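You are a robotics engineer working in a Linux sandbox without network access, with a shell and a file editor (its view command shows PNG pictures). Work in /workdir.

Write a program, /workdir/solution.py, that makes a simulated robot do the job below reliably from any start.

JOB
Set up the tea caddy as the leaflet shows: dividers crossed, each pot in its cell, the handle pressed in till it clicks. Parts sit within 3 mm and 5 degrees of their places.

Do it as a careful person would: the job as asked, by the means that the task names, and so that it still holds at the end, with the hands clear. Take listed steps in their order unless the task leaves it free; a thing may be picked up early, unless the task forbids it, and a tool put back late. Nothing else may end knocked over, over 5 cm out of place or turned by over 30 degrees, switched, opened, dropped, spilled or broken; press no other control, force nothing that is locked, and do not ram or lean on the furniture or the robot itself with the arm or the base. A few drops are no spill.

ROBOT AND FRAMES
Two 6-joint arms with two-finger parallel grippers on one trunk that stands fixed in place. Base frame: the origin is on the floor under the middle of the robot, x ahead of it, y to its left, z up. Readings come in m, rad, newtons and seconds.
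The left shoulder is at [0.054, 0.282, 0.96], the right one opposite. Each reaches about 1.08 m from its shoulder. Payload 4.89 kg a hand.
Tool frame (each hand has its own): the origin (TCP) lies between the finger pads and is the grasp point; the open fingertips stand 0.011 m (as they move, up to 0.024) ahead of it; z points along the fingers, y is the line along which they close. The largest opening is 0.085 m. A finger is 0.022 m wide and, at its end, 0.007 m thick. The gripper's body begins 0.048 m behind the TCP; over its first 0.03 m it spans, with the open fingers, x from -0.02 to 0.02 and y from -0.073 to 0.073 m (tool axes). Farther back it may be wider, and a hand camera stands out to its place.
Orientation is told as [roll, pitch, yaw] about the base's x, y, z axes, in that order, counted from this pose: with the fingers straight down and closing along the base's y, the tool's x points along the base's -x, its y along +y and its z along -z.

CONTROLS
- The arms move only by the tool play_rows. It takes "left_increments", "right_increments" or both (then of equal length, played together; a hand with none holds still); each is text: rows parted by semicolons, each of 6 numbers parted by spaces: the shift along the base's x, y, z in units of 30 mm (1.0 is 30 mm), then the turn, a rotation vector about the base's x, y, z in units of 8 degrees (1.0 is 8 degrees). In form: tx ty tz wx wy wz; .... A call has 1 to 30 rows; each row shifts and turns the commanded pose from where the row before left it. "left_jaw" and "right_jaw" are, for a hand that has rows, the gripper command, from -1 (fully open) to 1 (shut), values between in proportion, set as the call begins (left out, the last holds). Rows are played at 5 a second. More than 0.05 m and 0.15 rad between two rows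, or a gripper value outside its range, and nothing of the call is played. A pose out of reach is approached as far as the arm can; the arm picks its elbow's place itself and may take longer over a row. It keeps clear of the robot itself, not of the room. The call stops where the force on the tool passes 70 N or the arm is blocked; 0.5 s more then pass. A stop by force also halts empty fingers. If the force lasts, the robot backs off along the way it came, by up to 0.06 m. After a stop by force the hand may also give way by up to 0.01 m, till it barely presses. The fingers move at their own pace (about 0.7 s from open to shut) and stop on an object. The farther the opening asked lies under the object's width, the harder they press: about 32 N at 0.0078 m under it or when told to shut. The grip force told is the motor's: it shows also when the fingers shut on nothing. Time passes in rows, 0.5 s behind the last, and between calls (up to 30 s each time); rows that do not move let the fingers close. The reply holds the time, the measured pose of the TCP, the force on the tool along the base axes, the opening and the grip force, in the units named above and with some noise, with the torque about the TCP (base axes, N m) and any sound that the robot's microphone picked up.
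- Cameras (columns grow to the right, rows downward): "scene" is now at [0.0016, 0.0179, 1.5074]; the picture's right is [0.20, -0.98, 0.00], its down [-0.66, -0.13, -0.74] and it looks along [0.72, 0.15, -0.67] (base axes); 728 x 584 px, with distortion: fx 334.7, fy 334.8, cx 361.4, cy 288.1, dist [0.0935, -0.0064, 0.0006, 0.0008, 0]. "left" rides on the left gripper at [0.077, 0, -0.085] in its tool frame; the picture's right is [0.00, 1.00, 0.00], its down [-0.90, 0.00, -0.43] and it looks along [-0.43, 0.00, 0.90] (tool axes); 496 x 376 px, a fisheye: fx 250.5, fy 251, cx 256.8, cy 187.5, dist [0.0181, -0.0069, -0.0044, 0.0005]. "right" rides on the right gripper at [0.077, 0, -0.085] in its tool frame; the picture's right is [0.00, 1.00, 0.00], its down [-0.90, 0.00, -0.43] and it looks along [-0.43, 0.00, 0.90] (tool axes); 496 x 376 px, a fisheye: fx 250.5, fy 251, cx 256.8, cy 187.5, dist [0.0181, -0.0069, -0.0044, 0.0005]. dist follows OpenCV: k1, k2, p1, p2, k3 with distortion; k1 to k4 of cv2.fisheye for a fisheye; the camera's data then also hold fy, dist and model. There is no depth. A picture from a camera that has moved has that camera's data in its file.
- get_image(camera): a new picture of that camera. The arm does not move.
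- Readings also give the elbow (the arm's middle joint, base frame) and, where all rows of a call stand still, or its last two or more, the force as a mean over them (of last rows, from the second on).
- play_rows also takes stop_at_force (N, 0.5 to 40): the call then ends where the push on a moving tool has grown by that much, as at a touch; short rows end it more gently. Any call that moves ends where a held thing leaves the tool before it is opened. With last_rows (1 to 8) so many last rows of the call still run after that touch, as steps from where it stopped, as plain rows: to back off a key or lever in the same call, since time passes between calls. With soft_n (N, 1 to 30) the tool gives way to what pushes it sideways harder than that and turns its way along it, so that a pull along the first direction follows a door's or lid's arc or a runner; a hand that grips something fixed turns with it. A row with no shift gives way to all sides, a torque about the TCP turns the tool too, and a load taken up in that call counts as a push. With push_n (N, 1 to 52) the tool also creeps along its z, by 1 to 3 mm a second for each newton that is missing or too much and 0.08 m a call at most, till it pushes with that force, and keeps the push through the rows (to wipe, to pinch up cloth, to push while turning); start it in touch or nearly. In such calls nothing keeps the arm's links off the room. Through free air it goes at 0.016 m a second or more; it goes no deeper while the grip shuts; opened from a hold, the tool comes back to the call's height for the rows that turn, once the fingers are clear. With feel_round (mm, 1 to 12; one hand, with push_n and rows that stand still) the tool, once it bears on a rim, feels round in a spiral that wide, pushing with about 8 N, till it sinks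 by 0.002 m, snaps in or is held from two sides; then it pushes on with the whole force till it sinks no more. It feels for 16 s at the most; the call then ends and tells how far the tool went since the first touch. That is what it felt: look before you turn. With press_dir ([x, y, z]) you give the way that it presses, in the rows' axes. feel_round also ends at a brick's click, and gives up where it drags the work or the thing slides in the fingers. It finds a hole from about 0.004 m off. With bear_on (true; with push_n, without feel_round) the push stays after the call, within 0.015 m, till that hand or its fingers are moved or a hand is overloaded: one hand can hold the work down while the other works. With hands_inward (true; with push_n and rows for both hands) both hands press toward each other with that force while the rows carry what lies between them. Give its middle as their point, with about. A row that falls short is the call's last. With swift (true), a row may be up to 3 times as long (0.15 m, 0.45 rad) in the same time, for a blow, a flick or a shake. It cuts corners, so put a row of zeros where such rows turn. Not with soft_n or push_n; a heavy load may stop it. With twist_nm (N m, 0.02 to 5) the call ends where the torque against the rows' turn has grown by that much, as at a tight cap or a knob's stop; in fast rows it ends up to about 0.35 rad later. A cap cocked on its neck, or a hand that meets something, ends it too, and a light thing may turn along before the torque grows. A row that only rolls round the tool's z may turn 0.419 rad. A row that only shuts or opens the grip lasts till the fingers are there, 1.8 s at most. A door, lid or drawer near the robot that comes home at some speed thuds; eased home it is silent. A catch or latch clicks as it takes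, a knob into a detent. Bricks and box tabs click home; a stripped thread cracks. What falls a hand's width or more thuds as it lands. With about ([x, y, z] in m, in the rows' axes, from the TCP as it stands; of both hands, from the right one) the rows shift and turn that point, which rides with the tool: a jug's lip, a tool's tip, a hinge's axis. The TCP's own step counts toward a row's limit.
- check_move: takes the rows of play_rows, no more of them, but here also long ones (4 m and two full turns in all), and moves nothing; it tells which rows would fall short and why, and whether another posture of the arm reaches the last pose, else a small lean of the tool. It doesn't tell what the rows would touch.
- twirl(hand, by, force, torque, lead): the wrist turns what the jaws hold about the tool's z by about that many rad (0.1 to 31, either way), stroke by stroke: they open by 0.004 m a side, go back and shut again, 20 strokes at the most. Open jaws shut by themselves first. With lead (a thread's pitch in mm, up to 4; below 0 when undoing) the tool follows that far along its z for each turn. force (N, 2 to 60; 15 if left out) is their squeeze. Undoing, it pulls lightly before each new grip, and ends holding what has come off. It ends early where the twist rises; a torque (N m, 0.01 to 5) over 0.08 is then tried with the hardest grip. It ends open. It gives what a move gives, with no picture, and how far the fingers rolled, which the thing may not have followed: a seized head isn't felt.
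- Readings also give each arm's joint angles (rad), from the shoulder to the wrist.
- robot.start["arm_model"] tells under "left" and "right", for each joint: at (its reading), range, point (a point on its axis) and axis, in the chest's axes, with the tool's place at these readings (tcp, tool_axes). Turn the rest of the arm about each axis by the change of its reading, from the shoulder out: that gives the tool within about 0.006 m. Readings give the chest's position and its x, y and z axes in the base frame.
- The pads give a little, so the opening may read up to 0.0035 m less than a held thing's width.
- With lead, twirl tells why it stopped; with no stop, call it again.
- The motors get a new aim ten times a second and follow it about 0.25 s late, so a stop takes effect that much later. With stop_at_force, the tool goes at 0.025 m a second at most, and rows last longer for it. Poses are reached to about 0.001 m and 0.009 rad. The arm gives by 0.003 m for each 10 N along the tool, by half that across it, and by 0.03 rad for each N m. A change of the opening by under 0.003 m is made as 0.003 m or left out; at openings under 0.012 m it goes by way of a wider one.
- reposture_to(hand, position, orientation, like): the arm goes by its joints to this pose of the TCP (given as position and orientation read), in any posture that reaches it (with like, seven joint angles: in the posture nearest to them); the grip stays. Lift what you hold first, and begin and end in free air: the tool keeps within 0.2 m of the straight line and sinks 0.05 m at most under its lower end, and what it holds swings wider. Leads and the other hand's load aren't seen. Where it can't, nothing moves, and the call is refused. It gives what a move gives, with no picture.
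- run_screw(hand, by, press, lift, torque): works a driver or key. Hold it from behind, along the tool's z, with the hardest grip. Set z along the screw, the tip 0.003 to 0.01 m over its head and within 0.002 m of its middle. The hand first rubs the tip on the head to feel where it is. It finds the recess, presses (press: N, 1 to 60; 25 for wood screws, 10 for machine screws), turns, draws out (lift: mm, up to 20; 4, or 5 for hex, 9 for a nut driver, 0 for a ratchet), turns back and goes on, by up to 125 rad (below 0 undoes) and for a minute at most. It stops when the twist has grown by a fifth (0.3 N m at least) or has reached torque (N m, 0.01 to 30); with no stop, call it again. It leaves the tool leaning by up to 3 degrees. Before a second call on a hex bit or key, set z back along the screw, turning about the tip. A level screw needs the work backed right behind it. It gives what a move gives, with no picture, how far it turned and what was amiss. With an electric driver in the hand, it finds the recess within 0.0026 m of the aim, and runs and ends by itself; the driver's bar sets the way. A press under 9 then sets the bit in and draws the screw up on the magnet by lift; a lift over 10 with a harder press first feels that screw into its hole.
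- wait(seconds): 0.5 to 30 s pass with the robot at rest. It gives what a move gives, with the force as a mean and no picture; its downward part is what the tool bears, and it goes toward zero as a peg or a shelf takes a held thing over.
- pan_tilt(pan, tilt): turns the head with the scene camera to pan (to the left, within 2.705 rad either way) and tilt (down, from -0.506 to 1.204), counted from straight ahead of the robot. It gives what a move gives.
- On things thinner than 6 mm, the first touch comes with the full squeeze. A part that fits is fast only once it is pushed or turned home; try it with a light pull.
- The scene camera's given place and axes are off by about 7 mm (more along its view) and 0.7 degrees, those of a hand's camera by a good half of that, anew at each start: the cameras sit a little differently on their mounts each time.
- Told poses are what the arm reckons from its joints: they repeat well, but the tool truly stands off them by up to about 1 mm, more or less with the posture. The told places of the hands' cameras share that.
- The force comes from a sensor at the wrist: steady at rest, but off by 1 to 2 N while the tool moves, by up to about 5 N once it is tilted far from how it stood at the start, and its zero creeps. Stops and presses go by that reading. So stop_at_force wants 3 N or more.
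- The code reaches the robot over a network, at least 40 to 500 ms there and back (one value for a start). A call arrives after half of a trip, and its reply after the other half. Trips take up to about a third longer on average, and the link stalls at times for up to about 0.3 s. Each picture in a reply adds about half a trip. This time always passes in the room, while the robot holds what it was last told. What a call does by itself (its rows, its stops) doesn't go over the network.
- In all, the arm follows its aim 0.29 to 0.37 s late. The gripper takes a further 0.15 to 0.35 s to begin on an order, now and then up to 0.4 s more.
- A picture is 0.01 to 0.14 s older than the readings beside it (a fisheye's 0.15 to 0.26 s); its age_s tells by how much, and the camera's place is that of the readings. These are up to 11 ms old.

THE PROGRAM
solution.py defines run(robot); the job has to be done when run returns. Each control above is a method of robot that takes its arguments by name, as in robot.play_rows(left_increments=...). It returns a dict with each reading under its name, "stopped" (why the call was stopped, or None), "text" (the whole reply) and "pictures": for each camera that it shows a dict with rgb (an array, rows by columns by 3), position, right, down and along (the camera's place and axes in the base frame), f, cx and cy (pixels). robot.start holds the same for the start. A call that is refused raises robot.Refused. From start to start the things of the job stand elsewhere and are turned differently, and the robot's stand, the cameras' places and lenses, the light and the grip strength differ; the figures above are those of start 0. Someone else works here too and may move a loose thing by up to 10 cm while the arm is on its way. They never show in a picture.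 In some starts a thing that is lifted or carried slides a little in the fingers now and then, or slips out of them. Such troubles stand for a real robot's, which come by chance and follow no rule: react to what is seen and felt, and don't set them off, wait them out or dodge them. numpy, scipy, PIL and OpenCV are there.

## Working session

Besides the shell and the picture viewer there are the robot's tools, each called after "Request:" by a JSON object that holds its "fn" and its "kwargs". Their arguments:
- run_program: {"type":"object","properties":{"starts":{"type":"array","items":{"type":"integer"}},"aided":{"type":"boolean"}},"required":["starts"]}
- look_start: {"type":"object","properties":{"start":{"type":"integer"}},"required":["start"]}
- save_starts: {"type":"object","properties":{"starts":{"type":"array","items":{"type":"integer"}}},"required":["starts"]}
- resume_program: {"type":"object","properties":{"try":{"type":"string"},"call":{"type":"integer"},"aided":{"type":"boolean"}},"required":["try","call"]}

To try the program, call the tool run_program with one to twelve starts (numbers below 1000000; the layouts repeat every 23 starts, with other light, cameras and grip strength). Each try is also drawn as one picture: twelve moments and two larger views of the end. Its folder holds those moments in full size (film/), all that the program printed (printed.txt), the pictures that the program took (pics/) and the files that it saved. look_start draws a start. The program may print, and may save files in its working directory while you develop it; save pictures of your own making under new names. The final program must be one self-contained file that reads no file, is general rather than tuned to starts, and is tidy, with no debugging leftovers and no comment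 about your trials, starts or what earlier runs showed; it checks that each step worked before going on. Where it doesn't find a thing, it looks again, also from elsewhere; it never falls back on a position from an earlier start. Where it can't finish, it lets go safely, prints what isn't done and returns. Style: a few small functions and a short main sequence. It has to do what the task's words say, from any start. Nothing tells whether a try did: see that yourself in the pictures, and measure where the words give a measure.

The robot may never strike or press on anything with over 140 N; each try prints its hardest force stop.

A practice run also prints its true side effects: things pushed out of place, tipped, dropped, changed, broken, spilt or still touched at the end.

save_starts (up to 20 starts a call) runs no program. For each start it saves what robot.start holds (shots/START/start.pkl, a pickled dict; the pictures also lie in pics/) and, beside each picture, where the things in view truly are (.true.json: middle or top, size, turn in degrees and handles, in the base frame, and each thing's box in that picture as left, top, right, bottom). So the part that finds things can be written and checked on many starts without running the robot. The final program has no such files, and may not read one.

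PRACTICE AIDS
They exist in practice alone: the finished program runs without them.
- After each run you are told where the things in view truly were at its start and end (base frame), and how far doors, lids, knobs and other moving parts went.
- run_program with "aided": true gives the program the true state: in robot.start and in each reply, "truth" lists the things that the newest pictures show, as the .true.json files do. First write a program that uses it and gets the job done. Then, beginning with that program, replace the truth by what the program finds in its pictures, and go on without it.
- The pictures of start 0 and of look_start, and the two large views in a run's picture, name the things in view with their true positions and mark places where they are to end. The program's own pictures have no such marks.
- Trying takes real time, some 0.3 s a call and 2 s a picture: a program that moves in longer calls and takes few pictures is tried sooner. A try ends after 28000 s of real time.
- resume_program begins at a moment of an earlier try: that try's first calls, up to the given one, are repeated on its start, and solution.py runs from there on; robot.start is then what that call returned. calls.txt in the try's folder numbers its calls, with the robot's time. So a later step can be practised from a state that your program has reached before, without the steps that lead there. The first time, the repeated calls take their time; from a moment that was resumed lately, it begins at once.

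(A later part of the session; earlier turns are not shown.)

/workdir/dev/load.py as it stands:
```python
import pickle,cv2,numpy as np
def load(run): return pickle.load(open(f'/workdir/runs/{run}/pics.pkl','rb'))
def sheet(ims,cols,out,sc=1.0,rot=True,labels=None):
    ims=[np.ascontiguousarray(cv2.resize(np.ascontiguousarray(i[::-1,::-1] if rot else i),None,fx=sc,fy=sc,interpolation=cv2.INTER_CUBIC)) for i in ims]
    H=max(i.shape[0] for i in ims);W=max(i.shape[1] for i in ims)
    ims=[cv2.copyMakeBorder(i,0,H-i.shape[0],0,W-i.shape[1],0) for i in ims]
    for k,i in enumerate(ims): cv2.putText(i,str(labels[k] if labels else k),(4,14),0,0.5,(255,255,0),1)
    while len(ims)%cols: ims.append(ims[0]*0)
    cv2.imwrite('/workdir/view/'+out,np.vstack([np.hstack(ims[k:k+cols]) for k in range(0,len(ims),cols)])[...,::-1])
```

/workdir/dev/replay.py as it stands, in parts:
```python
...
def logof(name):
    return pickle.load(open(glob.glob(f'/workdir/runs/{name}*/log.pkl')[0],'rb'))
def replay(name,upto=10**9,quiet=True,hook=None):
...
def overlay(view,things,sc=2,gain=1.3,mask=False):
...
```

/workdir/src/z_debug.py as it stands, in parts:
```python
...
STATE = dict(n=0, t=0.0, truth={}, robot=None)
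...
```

Request:
{"fn": "run_program", "kwargs": {"starts": [0,1,9,13], "aided": true}}

```text
start 0: the program ran to its end; ended at 182 s after 90 calls; force stops 0; side effects: long divider is still touched; picture: runs/009_start0/film.png
truly, at the start (base frame, m): tea caddy middle [0.783, 0.134, 0.766], turned -5.0 degrees; short divider middle [0.871, 0.331, 0.769], turned -14.0 degrees; short divider middle [0.862, 0.297, 0.769], turned -14.0 degrees; long divider middle [0.879, 0.365, 0.769], turned -14.0 degrees; tea pot middle [0.712, -0.079, 0.777], turned -19.0 degrees; sugar pot middle [0.972, 0.01, 0.777], turned -180.0 degrees; cardamom pot middle [0.795, -0.121, 0.777], turned 156.0 degrees; ginger pot middle [0.922, -0.114, 0.777], turned -26.0 degrees; coffee pot middle [0.961, 0.147, 0.777], turned 96.0 degrees; milk powder pot middle [0.85, -0.03, 0.777], turned -80.0 degrees; caddy handle middle [0.889, 0.404, 0.804], turned -14.0 degrees; chai carton middle [0.705, -0.205, 0.751], turned -86.0 degrees; cocoa carton middle [0.783, -0.201, 0.75], turned -95.0 degrees; green mailer left inner wall middle [0.782, -0.299, 0.741], turned to -0.0 degrees (shut 90.0, open 0.0); green mailer left front ear middle [0.703, -0.373, 0.741], turned to -0.0 degrees (shut 90.0, open 0.0)
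truly, at the end (base frame, m): tea caddy middle [0.783, 0.134, 0.766], turned -5.0 degrees; short divider middle [0.813, 0.131, 0.771], turned -96.0 degrees; short divider middle [0.754, 0.137, 0.771], turned -95.0 degrees; long divider middle [0.786, 0.133, 0.803], turned -5.0 degrees; tea pot middle [0.712, -0.079, 0.777], turned -19.0 degrees; sugar pot middle [0.972, 0.01, 0.777], turned -180.0 degrees; cardamom pot middle [0.795, -0.121, 0.777], turned 156.0 degrees; ginger pot middle [0.922, -0.114, 0.777], turned -26.0 degrees; coffee pot middle [0.961, 0.147, 0.777], turned 96.0 degrees; milk powder pot middle [0.85, -0.03, 0.777], turned -80.0 degrees; caddy handle middle [0.861, 0.295, 0.804], turned -14.0 degrees; divider rack middle [0.877, 0.355, 0.75], turned -105.0 degrees; cocoa carton middle [0.783, -0.201, 0.75], turned -95.0 degrees; toffee carton middle [0.861, -0.205, 0.75], turned -87.0 degrees; chai carton middle [0.705, -0.205, 0.751], turned -86.0 degrees; leaflet middle [1.147, 0.173, 0.873], turned -86.0 degrees
truly, parts that move: green mailer left inner wall turns from 90 (shut) to 0 (open) degrees: -0 at the start, -0 to -0 on the way, -0 at the end; green mailer left front ear turns from 90 (shut) to 0 (open) degrees: -0 at the start, -0 to -0 on the way, -0 at the end
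0.7]
[84 172.7s cpu34]   refine long divider 0.75 (782.1 134.2 821.5 | -0.05 0.26 -5.69) local (2.5 -0.5 45.6 | 0.05 0.14 0.59)
[85 175.2s cpu34]   go l (784.3 133.7 850.8 | 0.05 0.14 -5.15) err [ 0.4 -0.3  0.2] [-0.  9. -2.] F [0.1, 0.1, -0.2] T [-0.02, 0.01, 0.01] w 4.9 29.1   
[86 175.2s cpu34] view 31 left
[86 175.2s cpu34]   match caddy r0.02 0.57 (782.0 134.4 736.9 | -0.21 0.11 -5.71) d [ 0.1 -0.1 -0.2]
[86 175.2s cpu35]   refine long divider 0.75 (781.8 134.2 805.6 | -0.05 0.29 -5.89) local (2.8 -0.6 45.4 | 0.05 0.34 0.62)
[87 177.7s cpu35]   go l (784.7 133.6 839.4 | 0.05 0.34 -5.10) err [-0.2  0.6  0.1] [-0.  5. -2.] F [0.2, -0.1, 0.2] T [0.0, 0.01, 0.02] w 4.9 29.2   
[88 179.8s cpu35]     TRUTH SLID long divider [-1.3  0.1 17.9] -> [-1.4  0.1 17.3] tilt 9
[88 179.8s cpu35]   go l (784.7 133.6 788.4 | 0.05 0.34 -5.10) err [-0.1 -0.6 31.9] [ 1. -4. -1.] F [0.0, 0.2, -0.5] T [-0.01, -0.01, 0.0] w 4.9 28.4 {'stop_at_force': 5} stopped in row 7 (left hand): the force on the tool changed by as much as was asked; the commanded pose now lies on the row's line, as far along as the tool got {'stopped in row 7 (left hand)': "the force on the tool changed by as much as was asked; the commanded pose now lies on the row's line, as far along as the tool got"}
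[88 179.8s cpu35] lowered to 27.9 mm over its seat
Trying again: the long divider did not go in.
[89 181.2s cpu35]   go l (784.6 133.0 820.3 | 0.11 0.11 -5.16) err [0.  0.  0.1] [-3.  7. -1.] F [0.0, -0.1, -0.5] T [0.01, 0.01, 0.0] w 4.9 28.8   
[90 181.2s cpu35] view 32 left
Traceback (most recent call last):
  File "solution.py", line 1058, in bring
    if move(scene, plan) and plan.carrier is carrier:
       ~~~~^^^^^^^^^^^^^
  File "solution.py", line 1032, in move
    place(scene, plan)
    ~~~~~^^^^^^^^^^^^^
  File "solution.py", line 1014, in place
    raise Mishap(f"the {part.name} did not go in")
<run_path>.Mishap: the long divider did not go in

During handling of the above exception, another exception occurred:

Traceback (most recent call last):
  File "solution.py", line 1191, in run
    real_run(Recorder(robot))
    ~~~~~~~~^^^^^^^^^^^^^^^^^
  File "solution.py", line 1073, in run
    bring(scene, part, scene.caddy, part.home)
    ~~~~~^^^^^^^^^^^^^^^^^^^^^^^^^^^^^^^^^^^^^
  File "solution.py", line 1062, in bring
    recover(scene, plan.arm, part)
    ~~~~~~~^^^^^^^^^^^^^^^^^^^^^^^
  File "solution.py", line 1043, in recover
    raise Stuck("still holding")
<run_path>.Stuck: still holding

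start 1: the program ran to its end; ended at 206 s after 109 calls; force stops 0; side effects: none; picture: runs/009_start1/film.png
truly, at the start (base frame, m): tea caddy middle [0.829, 0.141, 0.766], turned 9.0 degrees; short divider middle [0.798, 0.354, 0.769], turned -7.0 degrees; short divider middle [0.793, 0.319, 0.769], turned -7.0 degrees; long divider middle [0.802, 0.389, 0.769], turned -7.0 degrees; tea pot middle [0.619, -0.049, 0.777], turned -162.0 degrees; sugar pot middle [0.982, -0.077, 0.777], turned 112.0 degrees; cardamom pot middle [0.66, 0.182, 0.777], turned 71.0 degrees; ginger pot middle [0.66, 0.084, 0.777], turned 163.0 degrees; coffee pot middle [0.845, -0.092, 0.777], turned 67.0 degrees; milk powder pot middle [0.71, -0.041, 0.777], turned 144.0 degrees; caddy handle middle [0.806, 0.429, 0.804], turned -7.0 degrees; chai carton middle [0.655, -0.205, 0.751], turned -86.0 degrees; cocoa carton middle [0.733, -0.201, 0.75], turned -95.0 degrees; toffee carton middle [0.811, -0.205, 0.75], turned -87.0 degrees; green mailer left inner wall middle [0.732, -0.299, 0.741], turned to -0.0 degrees (shut 90.0, open 0.0); green mailer left wall top middle [0.732, -0.33, 0.741], turned to -0.0 degrees (shut 90.0, open 0.0)
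truly, at the end (base frame, m): tea caddy middle [0.829, 0.141, 0.766], turned 9.0 degrees; short divider middle [0.857, 0.147, 0.771], turned -81.0 degrees; short divider middle [0.799, 0.137, 0.771], turned -81.0 degrees; long divider middle [0.829, 0.142, 0.771], turned 9.0 degrees; tea pot middle [0.619, -0.049, 0.777], turned -162.0 degrees; sugar pot middle [0.982, -0.077, 0.777], turned 112.0 degrees; cardamom pot middle [0.883, 0.179, 0.787], turned 74.0 degrees; ginger pot middle [0.66, 0.084, 0.777], turned 163.0 degrees; coffee pot middle [0.845, -0.092, 0.777], turned 67.0 degrees; milk powder pot middle [0.71, -0.041, 0.777], turned 144.0 degrees; caddy handle middle [0.793, 0.319, 0.804], turned -7.0 degrees; mint tin middle [0.889, -0.201, 0.749], turned -93.0 degrees; toffee carton middle [0.811, -0.205, 0.75], turned -87.0 degrees; cocoa carton middle [0.733, -0.201, 0.75], turned -95.0 degrees; chai carton middle [0.655, -0.205, 0.751], turned -86.0 degrees; leaflet middle [1.076, 0.256, 0.873], turned -89.0 degrees
truly, parts that move: green mailer left inner wall turns from 90 (shut) to 0 (open) degrees: -0 at the start, -0 to -0 on the way, -0 at the end; green mailer left wall top turns from 90 (shut) to 0 (open) degrees: -0 at the start, -0 to -0 on the way, -0 at the end; green mailer left front ear turns from 90 (shut) to 0 (open) degrees: -0 at the start, -0 to -0 on the way, -0 at the end; green mailer front wall turns from 90 (shut) to 0 (open) degrees: 0 at the start, 0 to 0 on the way, 0 at the end; green mailer left lid wing turns from 90 (shut) to 0 (open) degrees: 0 at the start, 0 to 0 on the way, 0 at the end
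7]
[100 195.6s cpu36]   go l (892.4 -26.9 933.3 | 0.00 -20.00 -28.23) err [ 0.3 -0.5  0.1] [ 1. -3. -1.] F [1.6, -1.0, 1.2] T [0.18, 0.26, 0.02] w 85.3 0.0 {'left_jaw': -1.0}  
[101 195.6s cpu36] view 36 left
[101 195.6s cpu36]   match sugar pot r0.20 0.66 (983.8 -76.0 735.9 | 0.30 -0.62 8.59) d [ 0.2 -0.2 -0.1]
[101 195.6s cpu36] PLAN sugar pot left cost 1.70 grip (-12.7 7.3 82.5 | 0.00 -40.00 -30.00) to caddy (0.0 29.5 10.0 | 0.00 0.00 15.00)
[102 198.2s cpu36]   go l (969.4 -71.2 842.2 | 0.75 -40.38 -21.90) err [-0.3 -0.2 -0.2] [ 4. -2. -3.] F [2.6, -2.2, 2.9] T [0.32, 0.54, 0.11] w 58.3 0.0 {'left_jaw': -0.3647058823529412}  
[103 198.2s cpu36] view 37 left
[103 198.2s cpu36]   match sugar pot r0.02 0.46 (985.4 -75.7 737.4 | 0.11 0.04 12.34) d [1.5 0.3 1.6]
[103 198.2s cpu37]   match sugar pot r0.13 0.46 (985.4 -75.7 737.4 | 0.11 0.04 12.34) d [1.5 0.3 1.6]
[104 200.7s cpu37]   go l (892.7 -27.1 933.3 | -0.00 -20.00 -28.23) err [ 0.1  0.9 -0.4] [-5. -5.  1.] F [1.9, -1.8, 1.0] T [0.26, 0.29, 0.03] w 85.3 0.1 {'left_jaw': -1.0}  
[105 200.7s cpu37] view 38 left
[105 200.7s cpu37]   match sugar pot r0.20 0.68 (984.1 -76.0 735.8 | 0.31 -0.70 8.21) d [ 0.3  0.1 -0. ]
[105 200.7s cpu37] PLAN sugar pot left cost 1.70 grip (-12.7 7.3 82.5 | 0.00 -40.00 -30.00) to caddy (0.0 29.5 10.0 | 0.00 0.00 15.00)
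[106 203.4s cpu37]   go l (969.6 -71.1 842.1 | 0.81 -40.45 -22.31) err [ 0.  -0.4  0.6] [-3. -0. -4.] F [3.1, -2.0, 3.0] T [0.31, 0.59, 0.07] w 58.3 0.0 {'left_jaw': -0.3647058823529412}  
[107 203.4s cpu37] view 39 left
[107 203.4s cpu38]   match sugar pot r0.02 0.49 (985.9 -76.0 737.3 | 0.07 -0.03 11.47) d [1.8 0.  1.4]
[107 203.4s cpu38]   match sugar pot r0.13 0.49 (985.9 -76.0 737.3 | 0.07 -0.03 11.47) d [1.8 0.  1.4]
[108 205.9s cpu38]   go l (893.0 -27.1 933.3 | -0.00 -20.00 -28.22) err [-0.1  0.1  0.4] [-4. -3. -2.] F [1.4, -1.6, 0.9] T [0.22, 0.22, 0.04] w 85.3 0.0 {'left_jaw': -1.0}  
[109 205.9s cpu38] view 40 left
[109 205.9s cpu38]   match sugar pot r0.20 0.66 (984.1 -75.8 735.6 | 0.34 -0.76 7.63) d [-0.   0.2 -0.2]
Traceback (most recent call last):
  File "solution.py", line 1191, in run
    real_run(Recorder(robot))
    ~~~~~~~~^^^^^^^^^^^^^^^^^
  File "solution.py", line 1073, in run
    bring(scene, part, scene.caddy, part.home)
    ~~~~~^^^^^^^^^^^^^^^^^^^^^^^^^^^^^^^^^^^^^
  File "solution.py", line 1063, in bring
    raise Stuck(f"the {part.name} could not be put in its place")
<run_path>.Stuck: the sugar pot could not be put in its place

start 9: the program ran to its end; ended at 384 s after 139 calls; force stops 0; side effects: none; picture: runs/009_start9/film.png
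truly, at the start (base frame, m): tea caddy middle [0.859, 0.16, 0.766], turned -90.0 degrees; short divider middle [0.914, 0.332, 0.769], turned -2.0 degrees; short divider middle [0.912, 0.297, 0.769], turned -2.0 degrees; long divider middle [0.915, 0.367, 0.769], turned -2.0 degrees; tea pot middle [1.003, 0.038, 0.777], turned -129.0 degrees; sugar pot middle [1.052, -0.097, 0.777], turned 117.0 degrees; cardamom pot middle [0.679, -0.123, 0.777], turned -177.0 degrees; ginger pot middle [0.696, 0.098, 0.777], turned -154.0 degrees; coffee pot middle [0.852, -0.033, 0.777], turned 157.0 degrees; milk powder pot middle [0.767, -0.045, 0.777], turned -163.0 degrees; caddy handle middle [0.916, 0.407, 0.804], turned -2.0 degrees; chai carton middle [0.705, -0.205, 0.751], turned -86.0 degrees; cocoa carton middle [0.783, -0.201, 0.75], turned -95.0 degrees; green mailer left front ear middle [0.703, -0.373, 0.741], turned to -0.0 degrees (shut 90.0, open 0.0); green mailer left inner wall middle [0.782, -0.299, 0.741], turned to -0.0 degrees (shut 90.0, open 0.0); green mailer left wall top middle [0.782, -0.33, 0.741], turned to -0.0 degrees (shut 90.0, open 0.0)
truly, at the end (base frame, m): tea caddy middle [0.859, 0.16, 0.766], turned -90.0 degrees; short divider middle [0.859, 0.131, 0.771], turned 0.0 degrees; short divider middle [0.858, 0.19, 0.771], turned 0.0 degrees; long divider middle [0.859, 0.16, 0.771], turned -90.0 degrees; tea pot middle [1.003, 0.038, 0.777], turned -129.0 degrees; sugar pot middle [1.052, -0.097, 0.777], turned 117.0 degrees; cardamom pot middle [0.889, 0.101, 0.787], turned -164.0 degrees; ginger pot middle [0.696, 0.098, 0.777], turned -154.0 degrees; coffee pot middle [0.852, -0.033, 0.777], turned 157.0 degrees; milk powder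 pot middle [0.767, -0.045, 0.777], turned -163.0 degrees; caddy handle middle [0.912, 0.295, 0.804], turned -2.0 degrees; mint tin middle [0.939, -0.201, 0.749], turned -93.0 degrees; toffee carton middle [0.861, -0.205, 0.75], turned -87.0 degrees; cocoa carton middle [0.783, -0.201, 0.75], turned -95.0 degrees; leaflet middle [1.165, 0.178, 0.873], turned -91.0 degrees; chai carton middle [0.705, -0.205, 0.751], turned -86.0 degrees
truly, parts that move: green mailer left front ear turns from 90 (shut) to 0 (open) degrees: -0 at the start, -0 to -0 on the way, -0 at the end; green mailer left inner wall turns from 90 (shut) to 0 (open) degrees: -0 at the start, -0 to -0 on the way, -0 at the end; green mailer left wall top turns from 90 (shut) to 0 (open) degrees: -0 at the start, -0 to -0 on the way, -0 at the end; green mailer front wall turns from 90 (shut) to 0 (open) degrees: 0 at the start, 0 to 0 on the way, 0 at the end; green mailer left lid wing turns from 90 (shut) to 0 (open) degrees: 0 at the start, 0 to 0 on the way, 0 at the end
tch tea pot r0.02 0.55 (1002.1 36.0 738.9 | 0.61 0.10 3.93) d [-1.  -2.3 -0.3]
[130 351.9s cpu48]   match sugar pot r0.02 0.48 (1053.8 -96.3 739.2 | 0.12 -0.57 6.93) d [-1.3  1.2 -0.1]
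[130 351.9s cpu48]   match sugar pot r0.13 0.48 (1053.8 -96.3 739.2 | 0.12 -0.57 6.93) d [-1.3  1.2 -0.1]
[131 357.8s cpu48]   go r (428.4 -352.5 1022.3 | 0.00 0.00 -10.46) err [0.  0.2 0.5] [-5.  1.  5.] F [-0.3, 0.0, -0.3] T [0.01, -0.04, -0.03] w 58.4 0.1   
[132 362.4s cpu48]   go l (934.5 -34.8 916.0 | -0.00 -30.00 -27.48) err [-1.2  0.5 -0.9] [1. 6. 1.] F [1.1, -1.4, -0.4] T [0.16, 0.09, 0.03] w 85.2 0.0 {'left_jaw': -1.0}  
[133 362.4s cpu48] view 48 left
[133 362.4s cpu48]   match tea pot r0.02 0.74 (1003.2 38.5 739.1 | 0.58 0.11 1.43) d [1.1 2.5 0.1]
[133 362.4s cpu49]   match sugar pot r0.20 0.69 (1055.1 -97.7 739.3 | 0.05 -0.55 8.78) d [-0.  -0.1  0.1]
[133 362.4s cpu49] PLAN sugar pot right cost 1.87 grip (-14.2 -3.8 82.5 | 0.00 -40.00 15.00) to caddy (0.0 29.5 10.0 | 0.00 0.00 135.00)
[134 368.2s cpu49]   go l (402.7 269.0 1085.1 | 0.00 0.00 -2.93) err [-0.1  0.2  0.1] [-2. -4.  2.] F [1.7, 0.2, -0.6] T [-0.02, 0.2, 0.0] w 85.2 0.1   
[135 373.3s cpu49]   go r (1040.9 -103.8 845.4 | -0.12 -40.54 23.86) err [-0.1 -0.1 -1.4] [-4. -1. -2.] F [-0.9, 1.5, -2.4] T [-0.07, -0.41, -0.18] w 58.4 0.0 {'right_jaw': -0.3647058823529412}  
[136 373.3s cpu49] view 49 right
[136 373.3s cpu49]   match sugar pot r0.02 0.50 (1053.8 -96.0 739.2 | 0.15 -0.70 12.53) d [-1.3  1.7 -0.1]
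[136 373.3s cpu49]   match sugar pot r0.13 0.50 (1053.8 -96.0 739.2 | 0.15 -0.70 12.53) d [-1.3  1.7 -0.1]
[137 379.2s cpu49]   go r (428.4 -352.5 1022.3 | 0.00 0.00 -10.46) err [ 0.2  0.1 -0.5] [3. 4. 9.] F [-0.6, 0.3, -0.3] T [-0.03, -0.07, -0.02] w 58.4 0.0   
[138 383.8s cpu49]   go l (934.5 -35.0 916.0 | -0.00 -30.00 -27.49) err [-1.3 -0.  -0.2] [ 1. -1. -2.] F [0.7, -1.1, 0.3] T [0.15, 0.08, 0.04] w 85.2 0.0 {'left_jaw': -1.0}  
[139 383.8s cpu49] view 50 left
[139 383.8s cpu50]   match sugar pot r0.20 0.69 (1055.4 -97.8 739.3 | 0.05 -0.58 8.54) d [ 0.2 -0.1  0. ]
Traceback (most recent call last):
  File "solution.py", line 1191, in run
    real_run(Recorder(robot))
    ~~~~~~~~^^^^^^^^^^^^^^^^^
  File "solution.py", line 1073, in run
    bring(scene, part, scene.caddy, part.home)
    ~~~~~^^^^^^^^^^^^^^^^^^^^^^^^^^^^^^^^^^^^^
  File "solution.py", line 1063, in bring
    raise Stuck(f"the {part.name} could not be put in its place")
<run_path>.Stuck: the sugar pot could not be put in its place

start 13: the program ran to its end; ended at 251 s after 131 calls; force stops 0; side effects: none; picture: runs/009_start13/film.png
truly, at the start (base frame, m): tea caddy middle [0.523, 0.58, 0.766], turned -45.0 degrees; short divider middle [0.413, 0.72, 0.769], turned 41.0 degrees; short divider middle [0.436, 0.693, 0.769], turned 41.0 degrees; long divider middle [0.39, 0.746, 0.769], turned 41.0 degrees; tea pot middle [0.381, 0.525, 0.777], turned 79.0 degrees; sugar pot middle [0.765, 0.522, 0.777], turned 146.0 degrees; cardamom pot middle [0.713, 0.422, 0.777], turned 82.0 degrees; ginger pot middle [0.626, 0.36, 0.777], turned -37.0 degrees; coffee pot middle [0.473, 0.406, 0.777], turned -133.0 degrees; milk powder pot middle [0.627, 0.462, 0.777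], turned -36.0 degrees; caddy handle middle [0.364, 0.776, 0.804], turned 41.0 degrees; chai carton middle [0.679, 0.247, 0.751], turned -41.0 degrees; green mailer left front ear middle [0.796, 0.128, 0.741], turned to -0.0 degrees (shut 90.0, open 0.0); divider rack middle [0.397, 0.738, 0.75], turned -49.0 degrees; cocoa carton middle [0.731, 0.305, 0.75], turned -50.0 degrees; green mailer left inner wall middle [0.8, 0.236, 0.741], turned to -0.0 degrees (shut 90.0, open 0.0)
truly, at the end (base frame, m): tea caddy middle [0.523, 0.58, 0.766], turned -45.0 degrees; short divider middle [0.543, 0.56, 0.771], turned 45.0 degrees; short divider middle [0.501, 0.602, 0.771], turned 45.0 degrees; long divider middle [0.523, 0.581, 0.771], turned -45.0 degrees; tea pot middle [0.502, 0.644, 0.787], turned 38.0 degrees; sugar pot middle [0.544, 0.601, 0.787], turned 124.0 degrees; cardamom pot middle [0.586, 0.559, 0.787], turned 96.0 degrees; ginger pot middle [0.626, 0.36, 0.777], turned -37.0 degrees; coffee pot middle [0.473, 0.406, 0.777], turned -133.0 degrees; milk powder pot middle [0.537, 0.522, 0.808], turned -26.0 degrees; caddy handle middle [0.437, 0.693, 0.804], turned 41.0 degrees; divider rack middle [0.397, 0.738, 0.75], turned -49.0 degrees
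truly, parts that move: green mailer left front ear turns from 90 (shut) to 0 (open) degrees: -0 at the start, -0 to -0 on the way, -0 at the end; green mailer left inner wall turns from 90 (shut) to 0 (open) degrees: -0 at the start, -0 to -0 on the way, -0 at the end
2 (547.2 514.8 738.9 | -0.02 -0.01 3.56) d [ 2.9 -3.3  0.2]
[126 242.1s cpu38]   match milk powder pot r0.13 0.32 (547.2 514.8 738.9 | -0.02 -0.01 3.56) d [ 2.9 -3.3  0.2]
[126 242.1s cpu38]   match milk powder pot r0.20 0.32 (547.2 514.8 738.9 | -0.02 -0.01 3.56) d [ 2.9 -3.3  0.2]
[127 245.5s cpu38]   go l (664.7 513.6 958.8 | 0.00 0.00 8.80) err [ 1.2  0.1 -0.4] [-5. -1. -4.] F [-0.5, 0.9, -0.4] T [-0.11, -0.09, 0.01] w 85.2 0.0 {'left_jaw': -1.0}  
[128 245.5s cpu38] view 41 left
[128 245.5s cpu39]   match milk powder pot r0.02 0.24 (554.5 510.8 738.8 | 0.03 0.01 -0.27) d [10.1 -7.4  0. ]
[128 245.5s cpu39]   match milk powder pot r0.13 0.32 (531.1 543.7 738.8 | -0.02 0.04 -0.01) d [-13.3  25.6  -0. ]
[128 245.5s cpu39]   match milk powder pot r0.20 0.32 (531.1 543.7 738.8 | -0.02 0.04 -0.01) d [-13.3  25.6  -0. ]
[129 250.0s cpu39]   go l (204.0 765.7 1046.8 | 0.00 0.00 88.23) err [-0.6  0.5  0. ] [-2.  0. -4.] F [-0.2, 0.4, -0.6] T [-0.01, -0.06, 0.0] w 85.2 0.0   
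[130 251.3s cpu39]   go r (382.7 -229.9 1003.6 | 0.00 0.00 9.66) err [ 0.3 -0.  -0.2] [ 3.  0. -5.] F [0.1, 1.1, -0.3] T [-0.16, 0.01, 0.0] w 85.2 0.1   
[131 251.3s cpu40]   match milk powder pot r0.20 0.40 (541.9 536.8 738.8 | -0.00 0.01 -0.00) d [-2.4 18.7  0. ]
Traceback (most recent call last):
  File "solution.py", line 1058, in bring
    if move(scene, plan) and plan.carrier is carrier:
       ~~~~^^^^^^^^^^^^^
  File "solution.py", line 1032, in move
    place(scene, plan)
    ~~~~~^^^^^^^^^^^^^
  File "solution.py", line 993, in place
    travel(scene, arm, goal())
    ~~~~~~^^^^^^^^^^^^^^^^^^^^
  File "solution.py", line 855, in travel
    raise Mishap(f"the {load[0].name} slipped out")
<run_path>.Mishap: the milk powder pot slipped out

During handling of the above exception, another exception occurred:

Traceback (most recent call last):
  File "solution.py", line 1191, in run
    real_run(Recorder(robot))
    ~~~~~~~~^^^^^^^^^^^^^^^^^
  File "solution.py", line 1073, in run
    bring(scene, part, scene.caddy, part.home)
    ~~~~~^^^^^^^^^^^^^^^^^^^^^^^^^^^^^^^^^^^^^
  File "solution.py", line 1062, in bring
    recover(scene, plan.arm, part)
    ~~~~~~~^^^^^^^^^^^^^^^^^^^^^^^
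  File "solution.py", line 1051, in recover
    scene.find(part, part.pose[:3, 3], 0.2, upright(part))
    ~~~~~~~~~~^^^^^^^^^^^^^^^^^^^^^^^^^^^^^^^^^^^^^^^^^^^^
  File "solution.py", line 714, in find
    raise Stuck(f"the {thing.name} was not found")
<run_path>.Stuck: the milk powder pot was not found
```

```bash
cd /workdir; for s in 0 1 9 13; do echo == $s; grep -E "calibrated|lettering|TRUTH|lowered|Trying" runs/009_start$s/printed.txt | cut -c1-170; done
```

```text
== 0
[9 33.1s cpu16] calibrated left (3.2 1.7 0.3 | 0.12 0.13 0.10) caddy (782.1 134.2 736.7 | -0.01 0.09 -5.73) [0.74 0.75 0.74 0.83]
[9 33.1s cpu18] lettering 3.141592653589793 0.031 heading -5.7
[9 33.1s cpu18] lettering 0.0 0.107 heading -5.7
[20 59.8s cpu20] lowered to 0.1 mm over its seat
[21 61.8s cpu20]     TRUTH LEFT short divider1 [754. 137. 771.] -95.0 tilt 0
[29 80.8s cpu21]     TRUTH SLID short divider0 [-2.2  0.6 18.7] -> [-1.6  0.7 22.4] tilt 0
[34 89.0s cpu22] lowered to 1.7 mm over its seat
[35 91.0s cpu22]     TRUTH LEFT short divider0 [813. 131. 771.] -96.0 tilt 0
[50 118.0s cpu26] lowered to -0.5 mm over its seat
[51 120.1s cpu26]     TRUTH LEFT caddy handle [861. 295. 804.] -14.0 tilt 0
[59 136.7s cpu27]     TRUTH SLID long divider [-1.3  0.8 18.6] -> [-0.9 -0.1 18.4] tilt 0
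[64 142.9s cpu28] lowered to 39.2 mm over its seat
[70 151.7s cpu29] lowered to 38.5 mm over its seat
[76 160.8s cpu30]     TRUTH SLID long divider [-0.9 -0.1 18.4] -> [-1.3  0.1 17.9] tilt 5
[76 160.8s cpu30] lowered to 36.0 mm over its seat
[88 179.8s cpu35]     TRUTH SLID long divider [-1.3  0.1 17.9] -> [-1.4  0.1 17.3] tilt 9
[88 179.8s cpu35] lowered to 27.9 mm over its seat
Trying again: the long divider did not go in.
== 1
[13 37.2s cpu17] calibrated left (2.1 -2.6 1.0 | 0.40 -0.21 0.24) caddy (829.0 141.7 736.8 | -0.03 0.16 8.50) [0.81 0.83 0.77 0.79]
[13 37.2s cpu19] lettering 3.141592653589793 0.020 heading 8.5
[13 37.2s cpu19] lettering 0.0 0.104 heading 8.5
[24 63.2s cpu22] lowered to 0.4 mm over its seat
[25 65.0s cpu22]     TRUTH LEFT short divider1 [800. 136. 771.] -81.0 tilt 0
[33 83.2s cpu23]     TRUTH SLID short divider0 [-1.  -0.5 18.9] -> [-0.6 -0.6 18.5] tilt 0
[38 91.0s cpu24] lowered to 0.1 mm over its seat
[39 92.7s cpu24]     TRUTH LEFT short divider0 [857. 147. 771.] -81.0 tilt 0
[50 113.5s cpu26] lowered to -0.9 mm over its seat
[51 115.3s cpu26]     TRUTH LEFT caddy handle [793. 318. 804.] -7.0 tilt 0
[59 131.2s cpu27]     TRUTH SLID long divider [-0.1 -0.6 17.3] -> [ 0.3 -0.6 17.9] tilt 0
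[64 138.0s cpu29] lowered to 20.1 mm over its seat
[70 147.8s cpu30] lowered to -0.0 mm over its seat
[71 149.7s cpu30]     TRUTH LEFT long divider [829. 142. 771.] 9.0 tilt 0
[82 170.8s cpu31] lowered to 0.6 mm over its seat
[83 172.7s cpu31]     TRUTH LEFT cardamom pot [883. 179. 787.] 74.0 tilt 0
== 9
[29 86.8s cpu26] calibrated left (1.1 0.5 -10.4 | -0.56 0.20 -0.16) caddy (859.3 159.7 740.5 | -0.03 0.09 90.60) [0.65 0.79 0.84]
[29 86.8s cpu28] lettering 3.141592653589793 0.145 heading 90.6
[40 115.4s cpu30] lowered to 0.1 mm over its seat
[41 117.4s cpu30]     TRUTH LEFT short divider1 [858. 190. 771.] 0.0 tilt 0
[49 135.8s cpu32]     TRUTH SLID short divider0 [ 0.6 -0.2 22.5] -> [ 0.7 -0.3 22. ] tilt 0
[54 145.3s cpu33] lowered to -0.3 mm over its seat
[55 147.6s cpu33]     TRUTH LEFT short divider0 [859. 131. 771.] 0.0 tilt 0
[66 171.2s cpu35] lowered to -1.1 mm over its seat
[67 173.4s cpu35]     TRUTH LEFT caddy handle [912. 295. 804.] -2.0 tilt 0
[75 193.3s cpu36]     TRUTH SLID long divider [ 1.7 -0.1 20.1] -> [ 2.5  0.1 20.4] tilt 0
[80 202.7s cpu37] lowered to -1.0 mm over its seat
[81 204.9s cpu37]     TRUTH LEFT long divider [859. 160. 771.] -90.0 tilt 0
[92 231.5s cpu39] lowered to 0.8 mm over its seat
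[93 233.9s cpu39]     TRUTH LEFT cardamom pot [889. 101. 787.] -164.0 tilt 0
[104 261.5s cpu42] calibrated right (0.2 -1.5 2.1 | 0.07 0.20 -0.08) caddy (859.0 160.1 738.3 | -0.01 -0.07 -89.87) [0.72 0.72 0.76 0.72]
== 13
[11 35.4s cpu17] calibrated left (-2.4 2.3 2.1 | -0.70 -0.22 0.28) caddy (523.9 580.1 738.8 | 0.01 0.06 -45.05) [0.72 0.79 0.84 0.84]
[11 35.4s cpu19] lettering 0.0 0.140 heading -45.1
[22 59.0s cpu21] lowered to 0.4 mm over its seat
[23 60.9s cpu21]     TRUTH LEFT short divider1 [502. 601. 771.] 45.0 tilt 0
[31 76.2s cpu23]     TRUTH SLID short divider0 [ 0.9 -0.3 20.7] -> [ 0.6 -0.7 20.6] tilt 0
[36 84.0s cpu24] lowered to 0.5 mm over its seat
[37 85.8s cpu24]     TRUTH LEFT short divider0 [543. 559. 771.] 45.0 tilt 0
[48 104.9s cpu25] lowered to 0.2 mm over its seat
[49 106.8s cpu25]     TRUTH LEFT caddy handle [437. 693. 804.] 41.0 tilt 0
[57 123.5s cpu26]     TRUTH SLID long divider [ 1.2  0.  17.6] -> [ 0.5 -0.5 17.3] tilt 0
[62 130.3s cpu28] lowered to 21.4 mm over its seat
[68 140.7s cpu29] lowered to 1.0 mm over its seat
[69 142.6s cpu29]     TRUTH LEFT long divider [523. 580. 771.] -45.0 tilt 0
[80 164.0s cpu30] lowered to 0.2 mm over its seat
[81 165.7s cpu30]     TRUTH LEFT cardamom pot [586. 559. 787.] 96.0 tilt 0
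[92 186.3s cpu32] lowered to 1.0 mm over its seat
[93 188.1s cpu32]     TRUTH LEFT sugar pot [544. 601. 787.] 124.0 tilt 0
[104 209.0s cpu34] lowered to 1.3 mm over its seat
[105 210.8s cpu34]     TRUTH LEFT tea pot [502. 644. 787.] 38.0 tilt 0
[113 225.7s cpu35]     TRUTH LEFT milk powder pot [537. 522. 808.] -26.0 tilt 52
Trying again: the milk powder pot slipped out.
```

```bash
cd /workdir; grep -E "^\[(10[6-9]|11[0-9]) " runs/009_start13/printed.txt | cut -c1-330 | grep -v "r0.[12]"; cd dev; cat > q2.py <<'E'
from replay import *
ims=[]
def grab(name,nums):
    out={}
    def hook(kind,*a):
        if kind=='match' and getattr(a[0][0],'number',None) in nums and a[4]<0.03 and 'sugar' in a[1].name:
            t=a[1]; k=t.pose; t.pose=a[3]; out[a[0][0].number]=overlay(a[0][0],[t]); t.pose=k
    sc=replay(name,hook=hook)
    return sc,out
sc,o=grab('009_start1',[37]); ims+=o.values()
sc,o=grab('009_start9',[49]); ims+=o.values()
sc=replay('009_start13')
ims+=[overlay(v,[]) for v in sc.views[35:37]]
cv2.imwrite('/workdir/view/a.png',np.vstack([np.hstack(ims[:2]),np.hstack(ims[2:4])])[...,::-1])
E
python q2.py
```

```text
[106 213.1s cpu34]   go l (503.7 644.0 884.1 | 0.00 0.97 -0.17) err [-0.8 -0.6 -0.4] [ 0.  0. -0.] F [0.1, -0.4, -0.6] T [0.07, 0.0, 0.0] w 46.8 0.1   
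[107 213.1s cpu34] view 33 left
[107 213.1s cpu34]   match caddy r0.02 0.64 (523.5 580.3 738.6 | 0.03 0.08 -45.02) d [ 0.3 -0.2  0. ]
[107 213.1s cpu34]   refine tea pot 0.62 (502.5 644.6 750.1 | 0.70 -0.01 -30.17) local (-60.3 30.5 11.4 | 0.65 -0.08 14.85)
[107 213.1s cpu34] PLAN milk powder pot left cost 0.00 grip (0.0 0.0 80.8 | 0.00 0.00 15.00) to caddy (59.0 -29.5 10.0 | 0.00 0.00 60.00)
[108 216.2s cpu34]   go l (627.6 462.3 845.6 | -0.06 0.06 13.67) err [ 0.4 -0.4  0.5] [ 4. -4.  2.] F [0.4, 0.1, -0.1] T [0.02, 0.04, 0.0] w 58.8 0.1 {'left_jaw': -0.3647058823529412}  
[109 216.2s cpu34] view 34 left
[109 216.2s cpu35]   match ginger pot r0.02 0.74 (625.8 360.8 739.1 | 0.10 0.32 3.21) d [3.3 0.1 0.4]
[109 216.2s cpu35]   match milk powder pot r0.02 0.70 (628.2 462.5 738.9 | 0.04 -0.18 -1.40) d [0.6 0.3 0.4]
[110 218.3s cpu35]   go l (628.2 462.5 853.4 | 0.00 0.00 13.60) err [ 0.4  0.2 -0.5] [ 3. -3.  4.] F [0.1, 0.2, -0.4] T [-0.02, -0.01, -0.01] w 58.8 0.2   
[111 221.0s cpu35]   go l (628.2 462.5 819.7 | 0.00 0.00 13.60) err [0.8 0.5 0.3] [ 3. -3.  4.] F [0.1, -0.1, 0.4] T [0.05, -0.01, 0.02] w 58.8 0.1 {'stop_at_force': 5}  
[112 223.2s cpu35]   go l (628.2 462.5 819.7 | 0.00 0.00 13.60) err [0.8 0.5 0.4] [ 3. -3.  4.] F [0.4, 0.0, 0.5] T [0.03, 0.02, 0.02] w 37.6 32.6 {'left_jaw': 1.0}  
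[112 223.2s cpu35] gripped milk powder pot w 37.6
[113 225.7s cpu35]     TRUTH LEFT milk powder pot [537. 522. 808.] -26.0 tilt 52
[113 225.7s cpu35]   go l (545.2 518.2 916.5 | 0.00 0.00 29.98) err [-0.4  0.5  0. ] [ 1. -5. -1.] F [0.0, -0.2, -0.3] T [0.07, -0.02, -0.01] w 0.0 23.9  stopped in row 11 (left hand): the held thing left the tool; the commanded pose is now the measured one {'stopped in row 11 (left hand)': 'the held thing left the tool; the com
[114 226.9s cpu35]   go l (544.8 518.7 916.5 | -0.11 -0.29 29.91) err [ 0.  -0.1  0.1] [-0.  1. -0.] F [0.2, -0.1, -0.1] T [0.06, -0.01, 0.01] w 0.0 24.2   
[115 226.9s cpu35] view 35 left
[116 229.5s cpu35]   go l (544.8 518.6 916.6 | -0.11 -0.29 29.91) err [0. 0. 0.] [-0.  1. -0.] F [0.6, -0.1, -0.2] T [0.07, 0.06, 0.01] w 58.4 0.2 {'left_jaw': -0.3647058823529412}  
[117 230.7s cpu35]   go l (544.8 518.6 916.6 | -0.11 -0.29 29.91) err [0. 0. 0.] [-0.  1.  0.] F [0.3, 0.0, -0.3] T [0.05, 0.01, 0.01] w 58.4 0.1   
[118 230.7s cpu35] view 36 left
[118 230.7s cpu35]   match milk powder pot r0.02 0.34 (530.2 517.4 738.8 | 0.05 0.00 -0.52) d [-14.2  -0.7   0. ]
[119 232.9s cpu36]   go l (515.0 512.2 958.8 | 0.00 0.00 11.46) err [-0.3 -0.2  0.1] [-1.  4.  1.] F [0.9, 0.3, -1.3] T [-0.02, 0.12, 0.0] w 85.2 0.0 {'left_jaw': -1.0}  Traceback (most recent call last):
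  File "/workdir/dev/q2.py", line 14, in <module>
    cv2.imwrite('/workdir/view/a.png',np.vstack([np.hstack(ims[:2]),np.hstack(ims[2:4])])[...,::-1])
                                      ~~~~~~~~~^^^^^^^^^^^^^^^^^^^^^^^^^^^^^^^^^^^^^^^^^^
    return _nx.concatenate(arrs, 0, dtype=dtype, casting=casting)
           ~~~~~~~~~~~~~~~^^^^^^^^^^^^^^^^^^^^^^^^^^^^^^^^^^^^^^^
ValueError: all the input array dimensions except for the concatenation axis must match exactly, but along dimension 1, the array at index 0 has size 1984 and the array at index 1 has size 992
```

View /workdir/view/a.png

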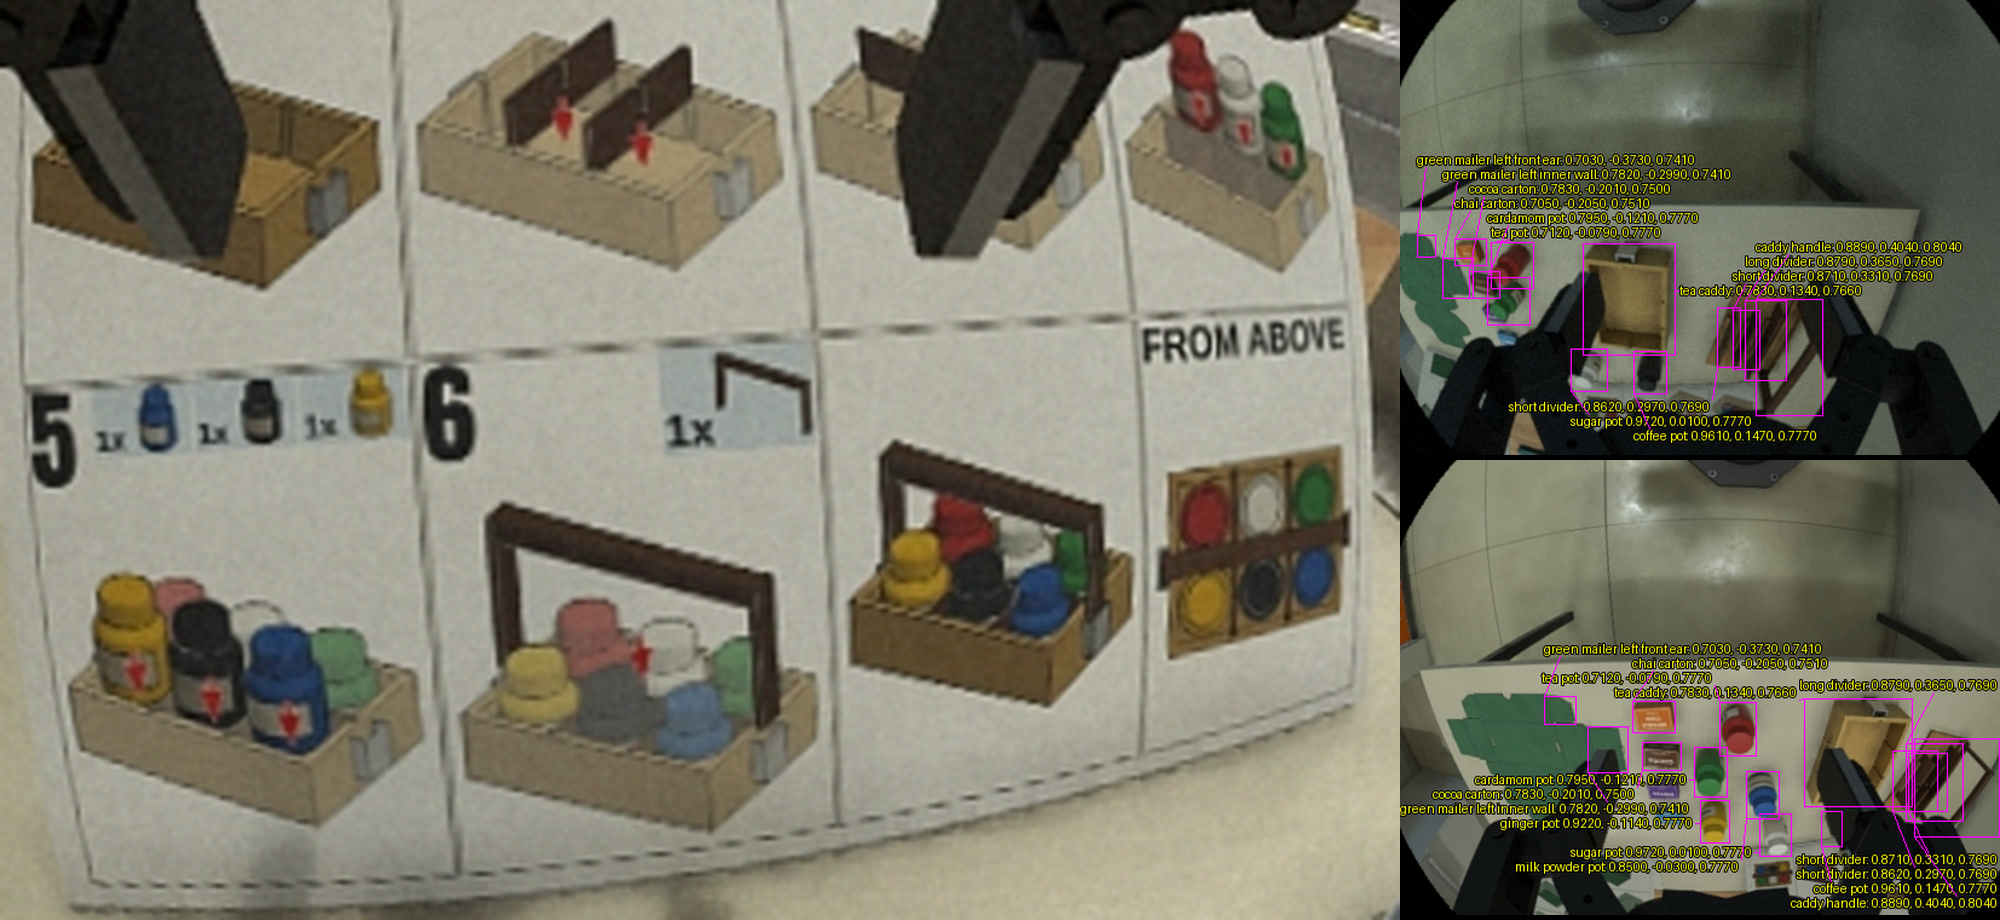

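```bash
cd /workdir/dev; cat load.py | head -30; cat > q2.py <<'E'
from replay import *
ims=[]
def grab(name,nums):
    out={}
    def hook(kind,*a):
        if kind=='match' and STATE['n'] in nums and a[4]<0.03 and 'sugar' in a[1].name:
            t=a[1]; k=t.pose; t.pose=a[3]; out[STATE['n']]=overlay(a[0][0],[t]); t.pose=k
    sc=replay(name,hook=hook)
    return sc,out
sc,o=grab('009_start1/',[103]); ims+=o.values()
sc,o=grab('009_start9',[136]); ims+=o.values()
sc=replay('009_start13')
ims+=[overlay(v,[]) for v in (sc.views[35],sc.views[37])]
cv2.imwrite('/workdir/view/a.png',np.vstack([np.hstack(ims[:2]),np.hstack(ims[2:4])])[...,::-1])
E
sed -i "s#glob.glob(f'/workdir/runs/{name}\*/log.pkl')\[0\]#(glob.glob(f'/workdir/runs/{name}/log.pkl')+glob.glob(f'/workdir/runs/{name}*/log.pkl'))[0]#" replay.py; python q2.py
```

```text
import pickle,cv2,numpy as np
def load(run): return pickle.load(open(f'/workdir/runs/{run}/pics.pkl','rb'))
def sheet(ims,cols,out,sc=1.0,rot=True,labels=None):
    ims=[np.ascontiguousarray(cv2.resize(np.ascontiguousarray(i[::-1,::-1] if rot else i),None,fx=sc,fy=sc,interpolation=cv2.INTER_CUBIC)) for i in ims]
    H=max(i.shape[0] for i in ims);W=max(i.shape[1] for i in ims)
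    ims=[cv2.copyMakeBorder(i,0,H-i.shape[0],0,W-i.shape[1],0) for i in ims]
    for k,i in enumerate(ims): cv2.putText(i,str(labels[k] if labels else k),(4,14),0,0.5,(255,255,0),1)
    while len(ims)%cols: ims.append(ims[0]*0)
    cv2.imwrite('/workdir/view/'+out,np.vstack([np.hstack(ims[k:k+cols]) for k in range(0,len(ims),cols)])[...,::-1])
```

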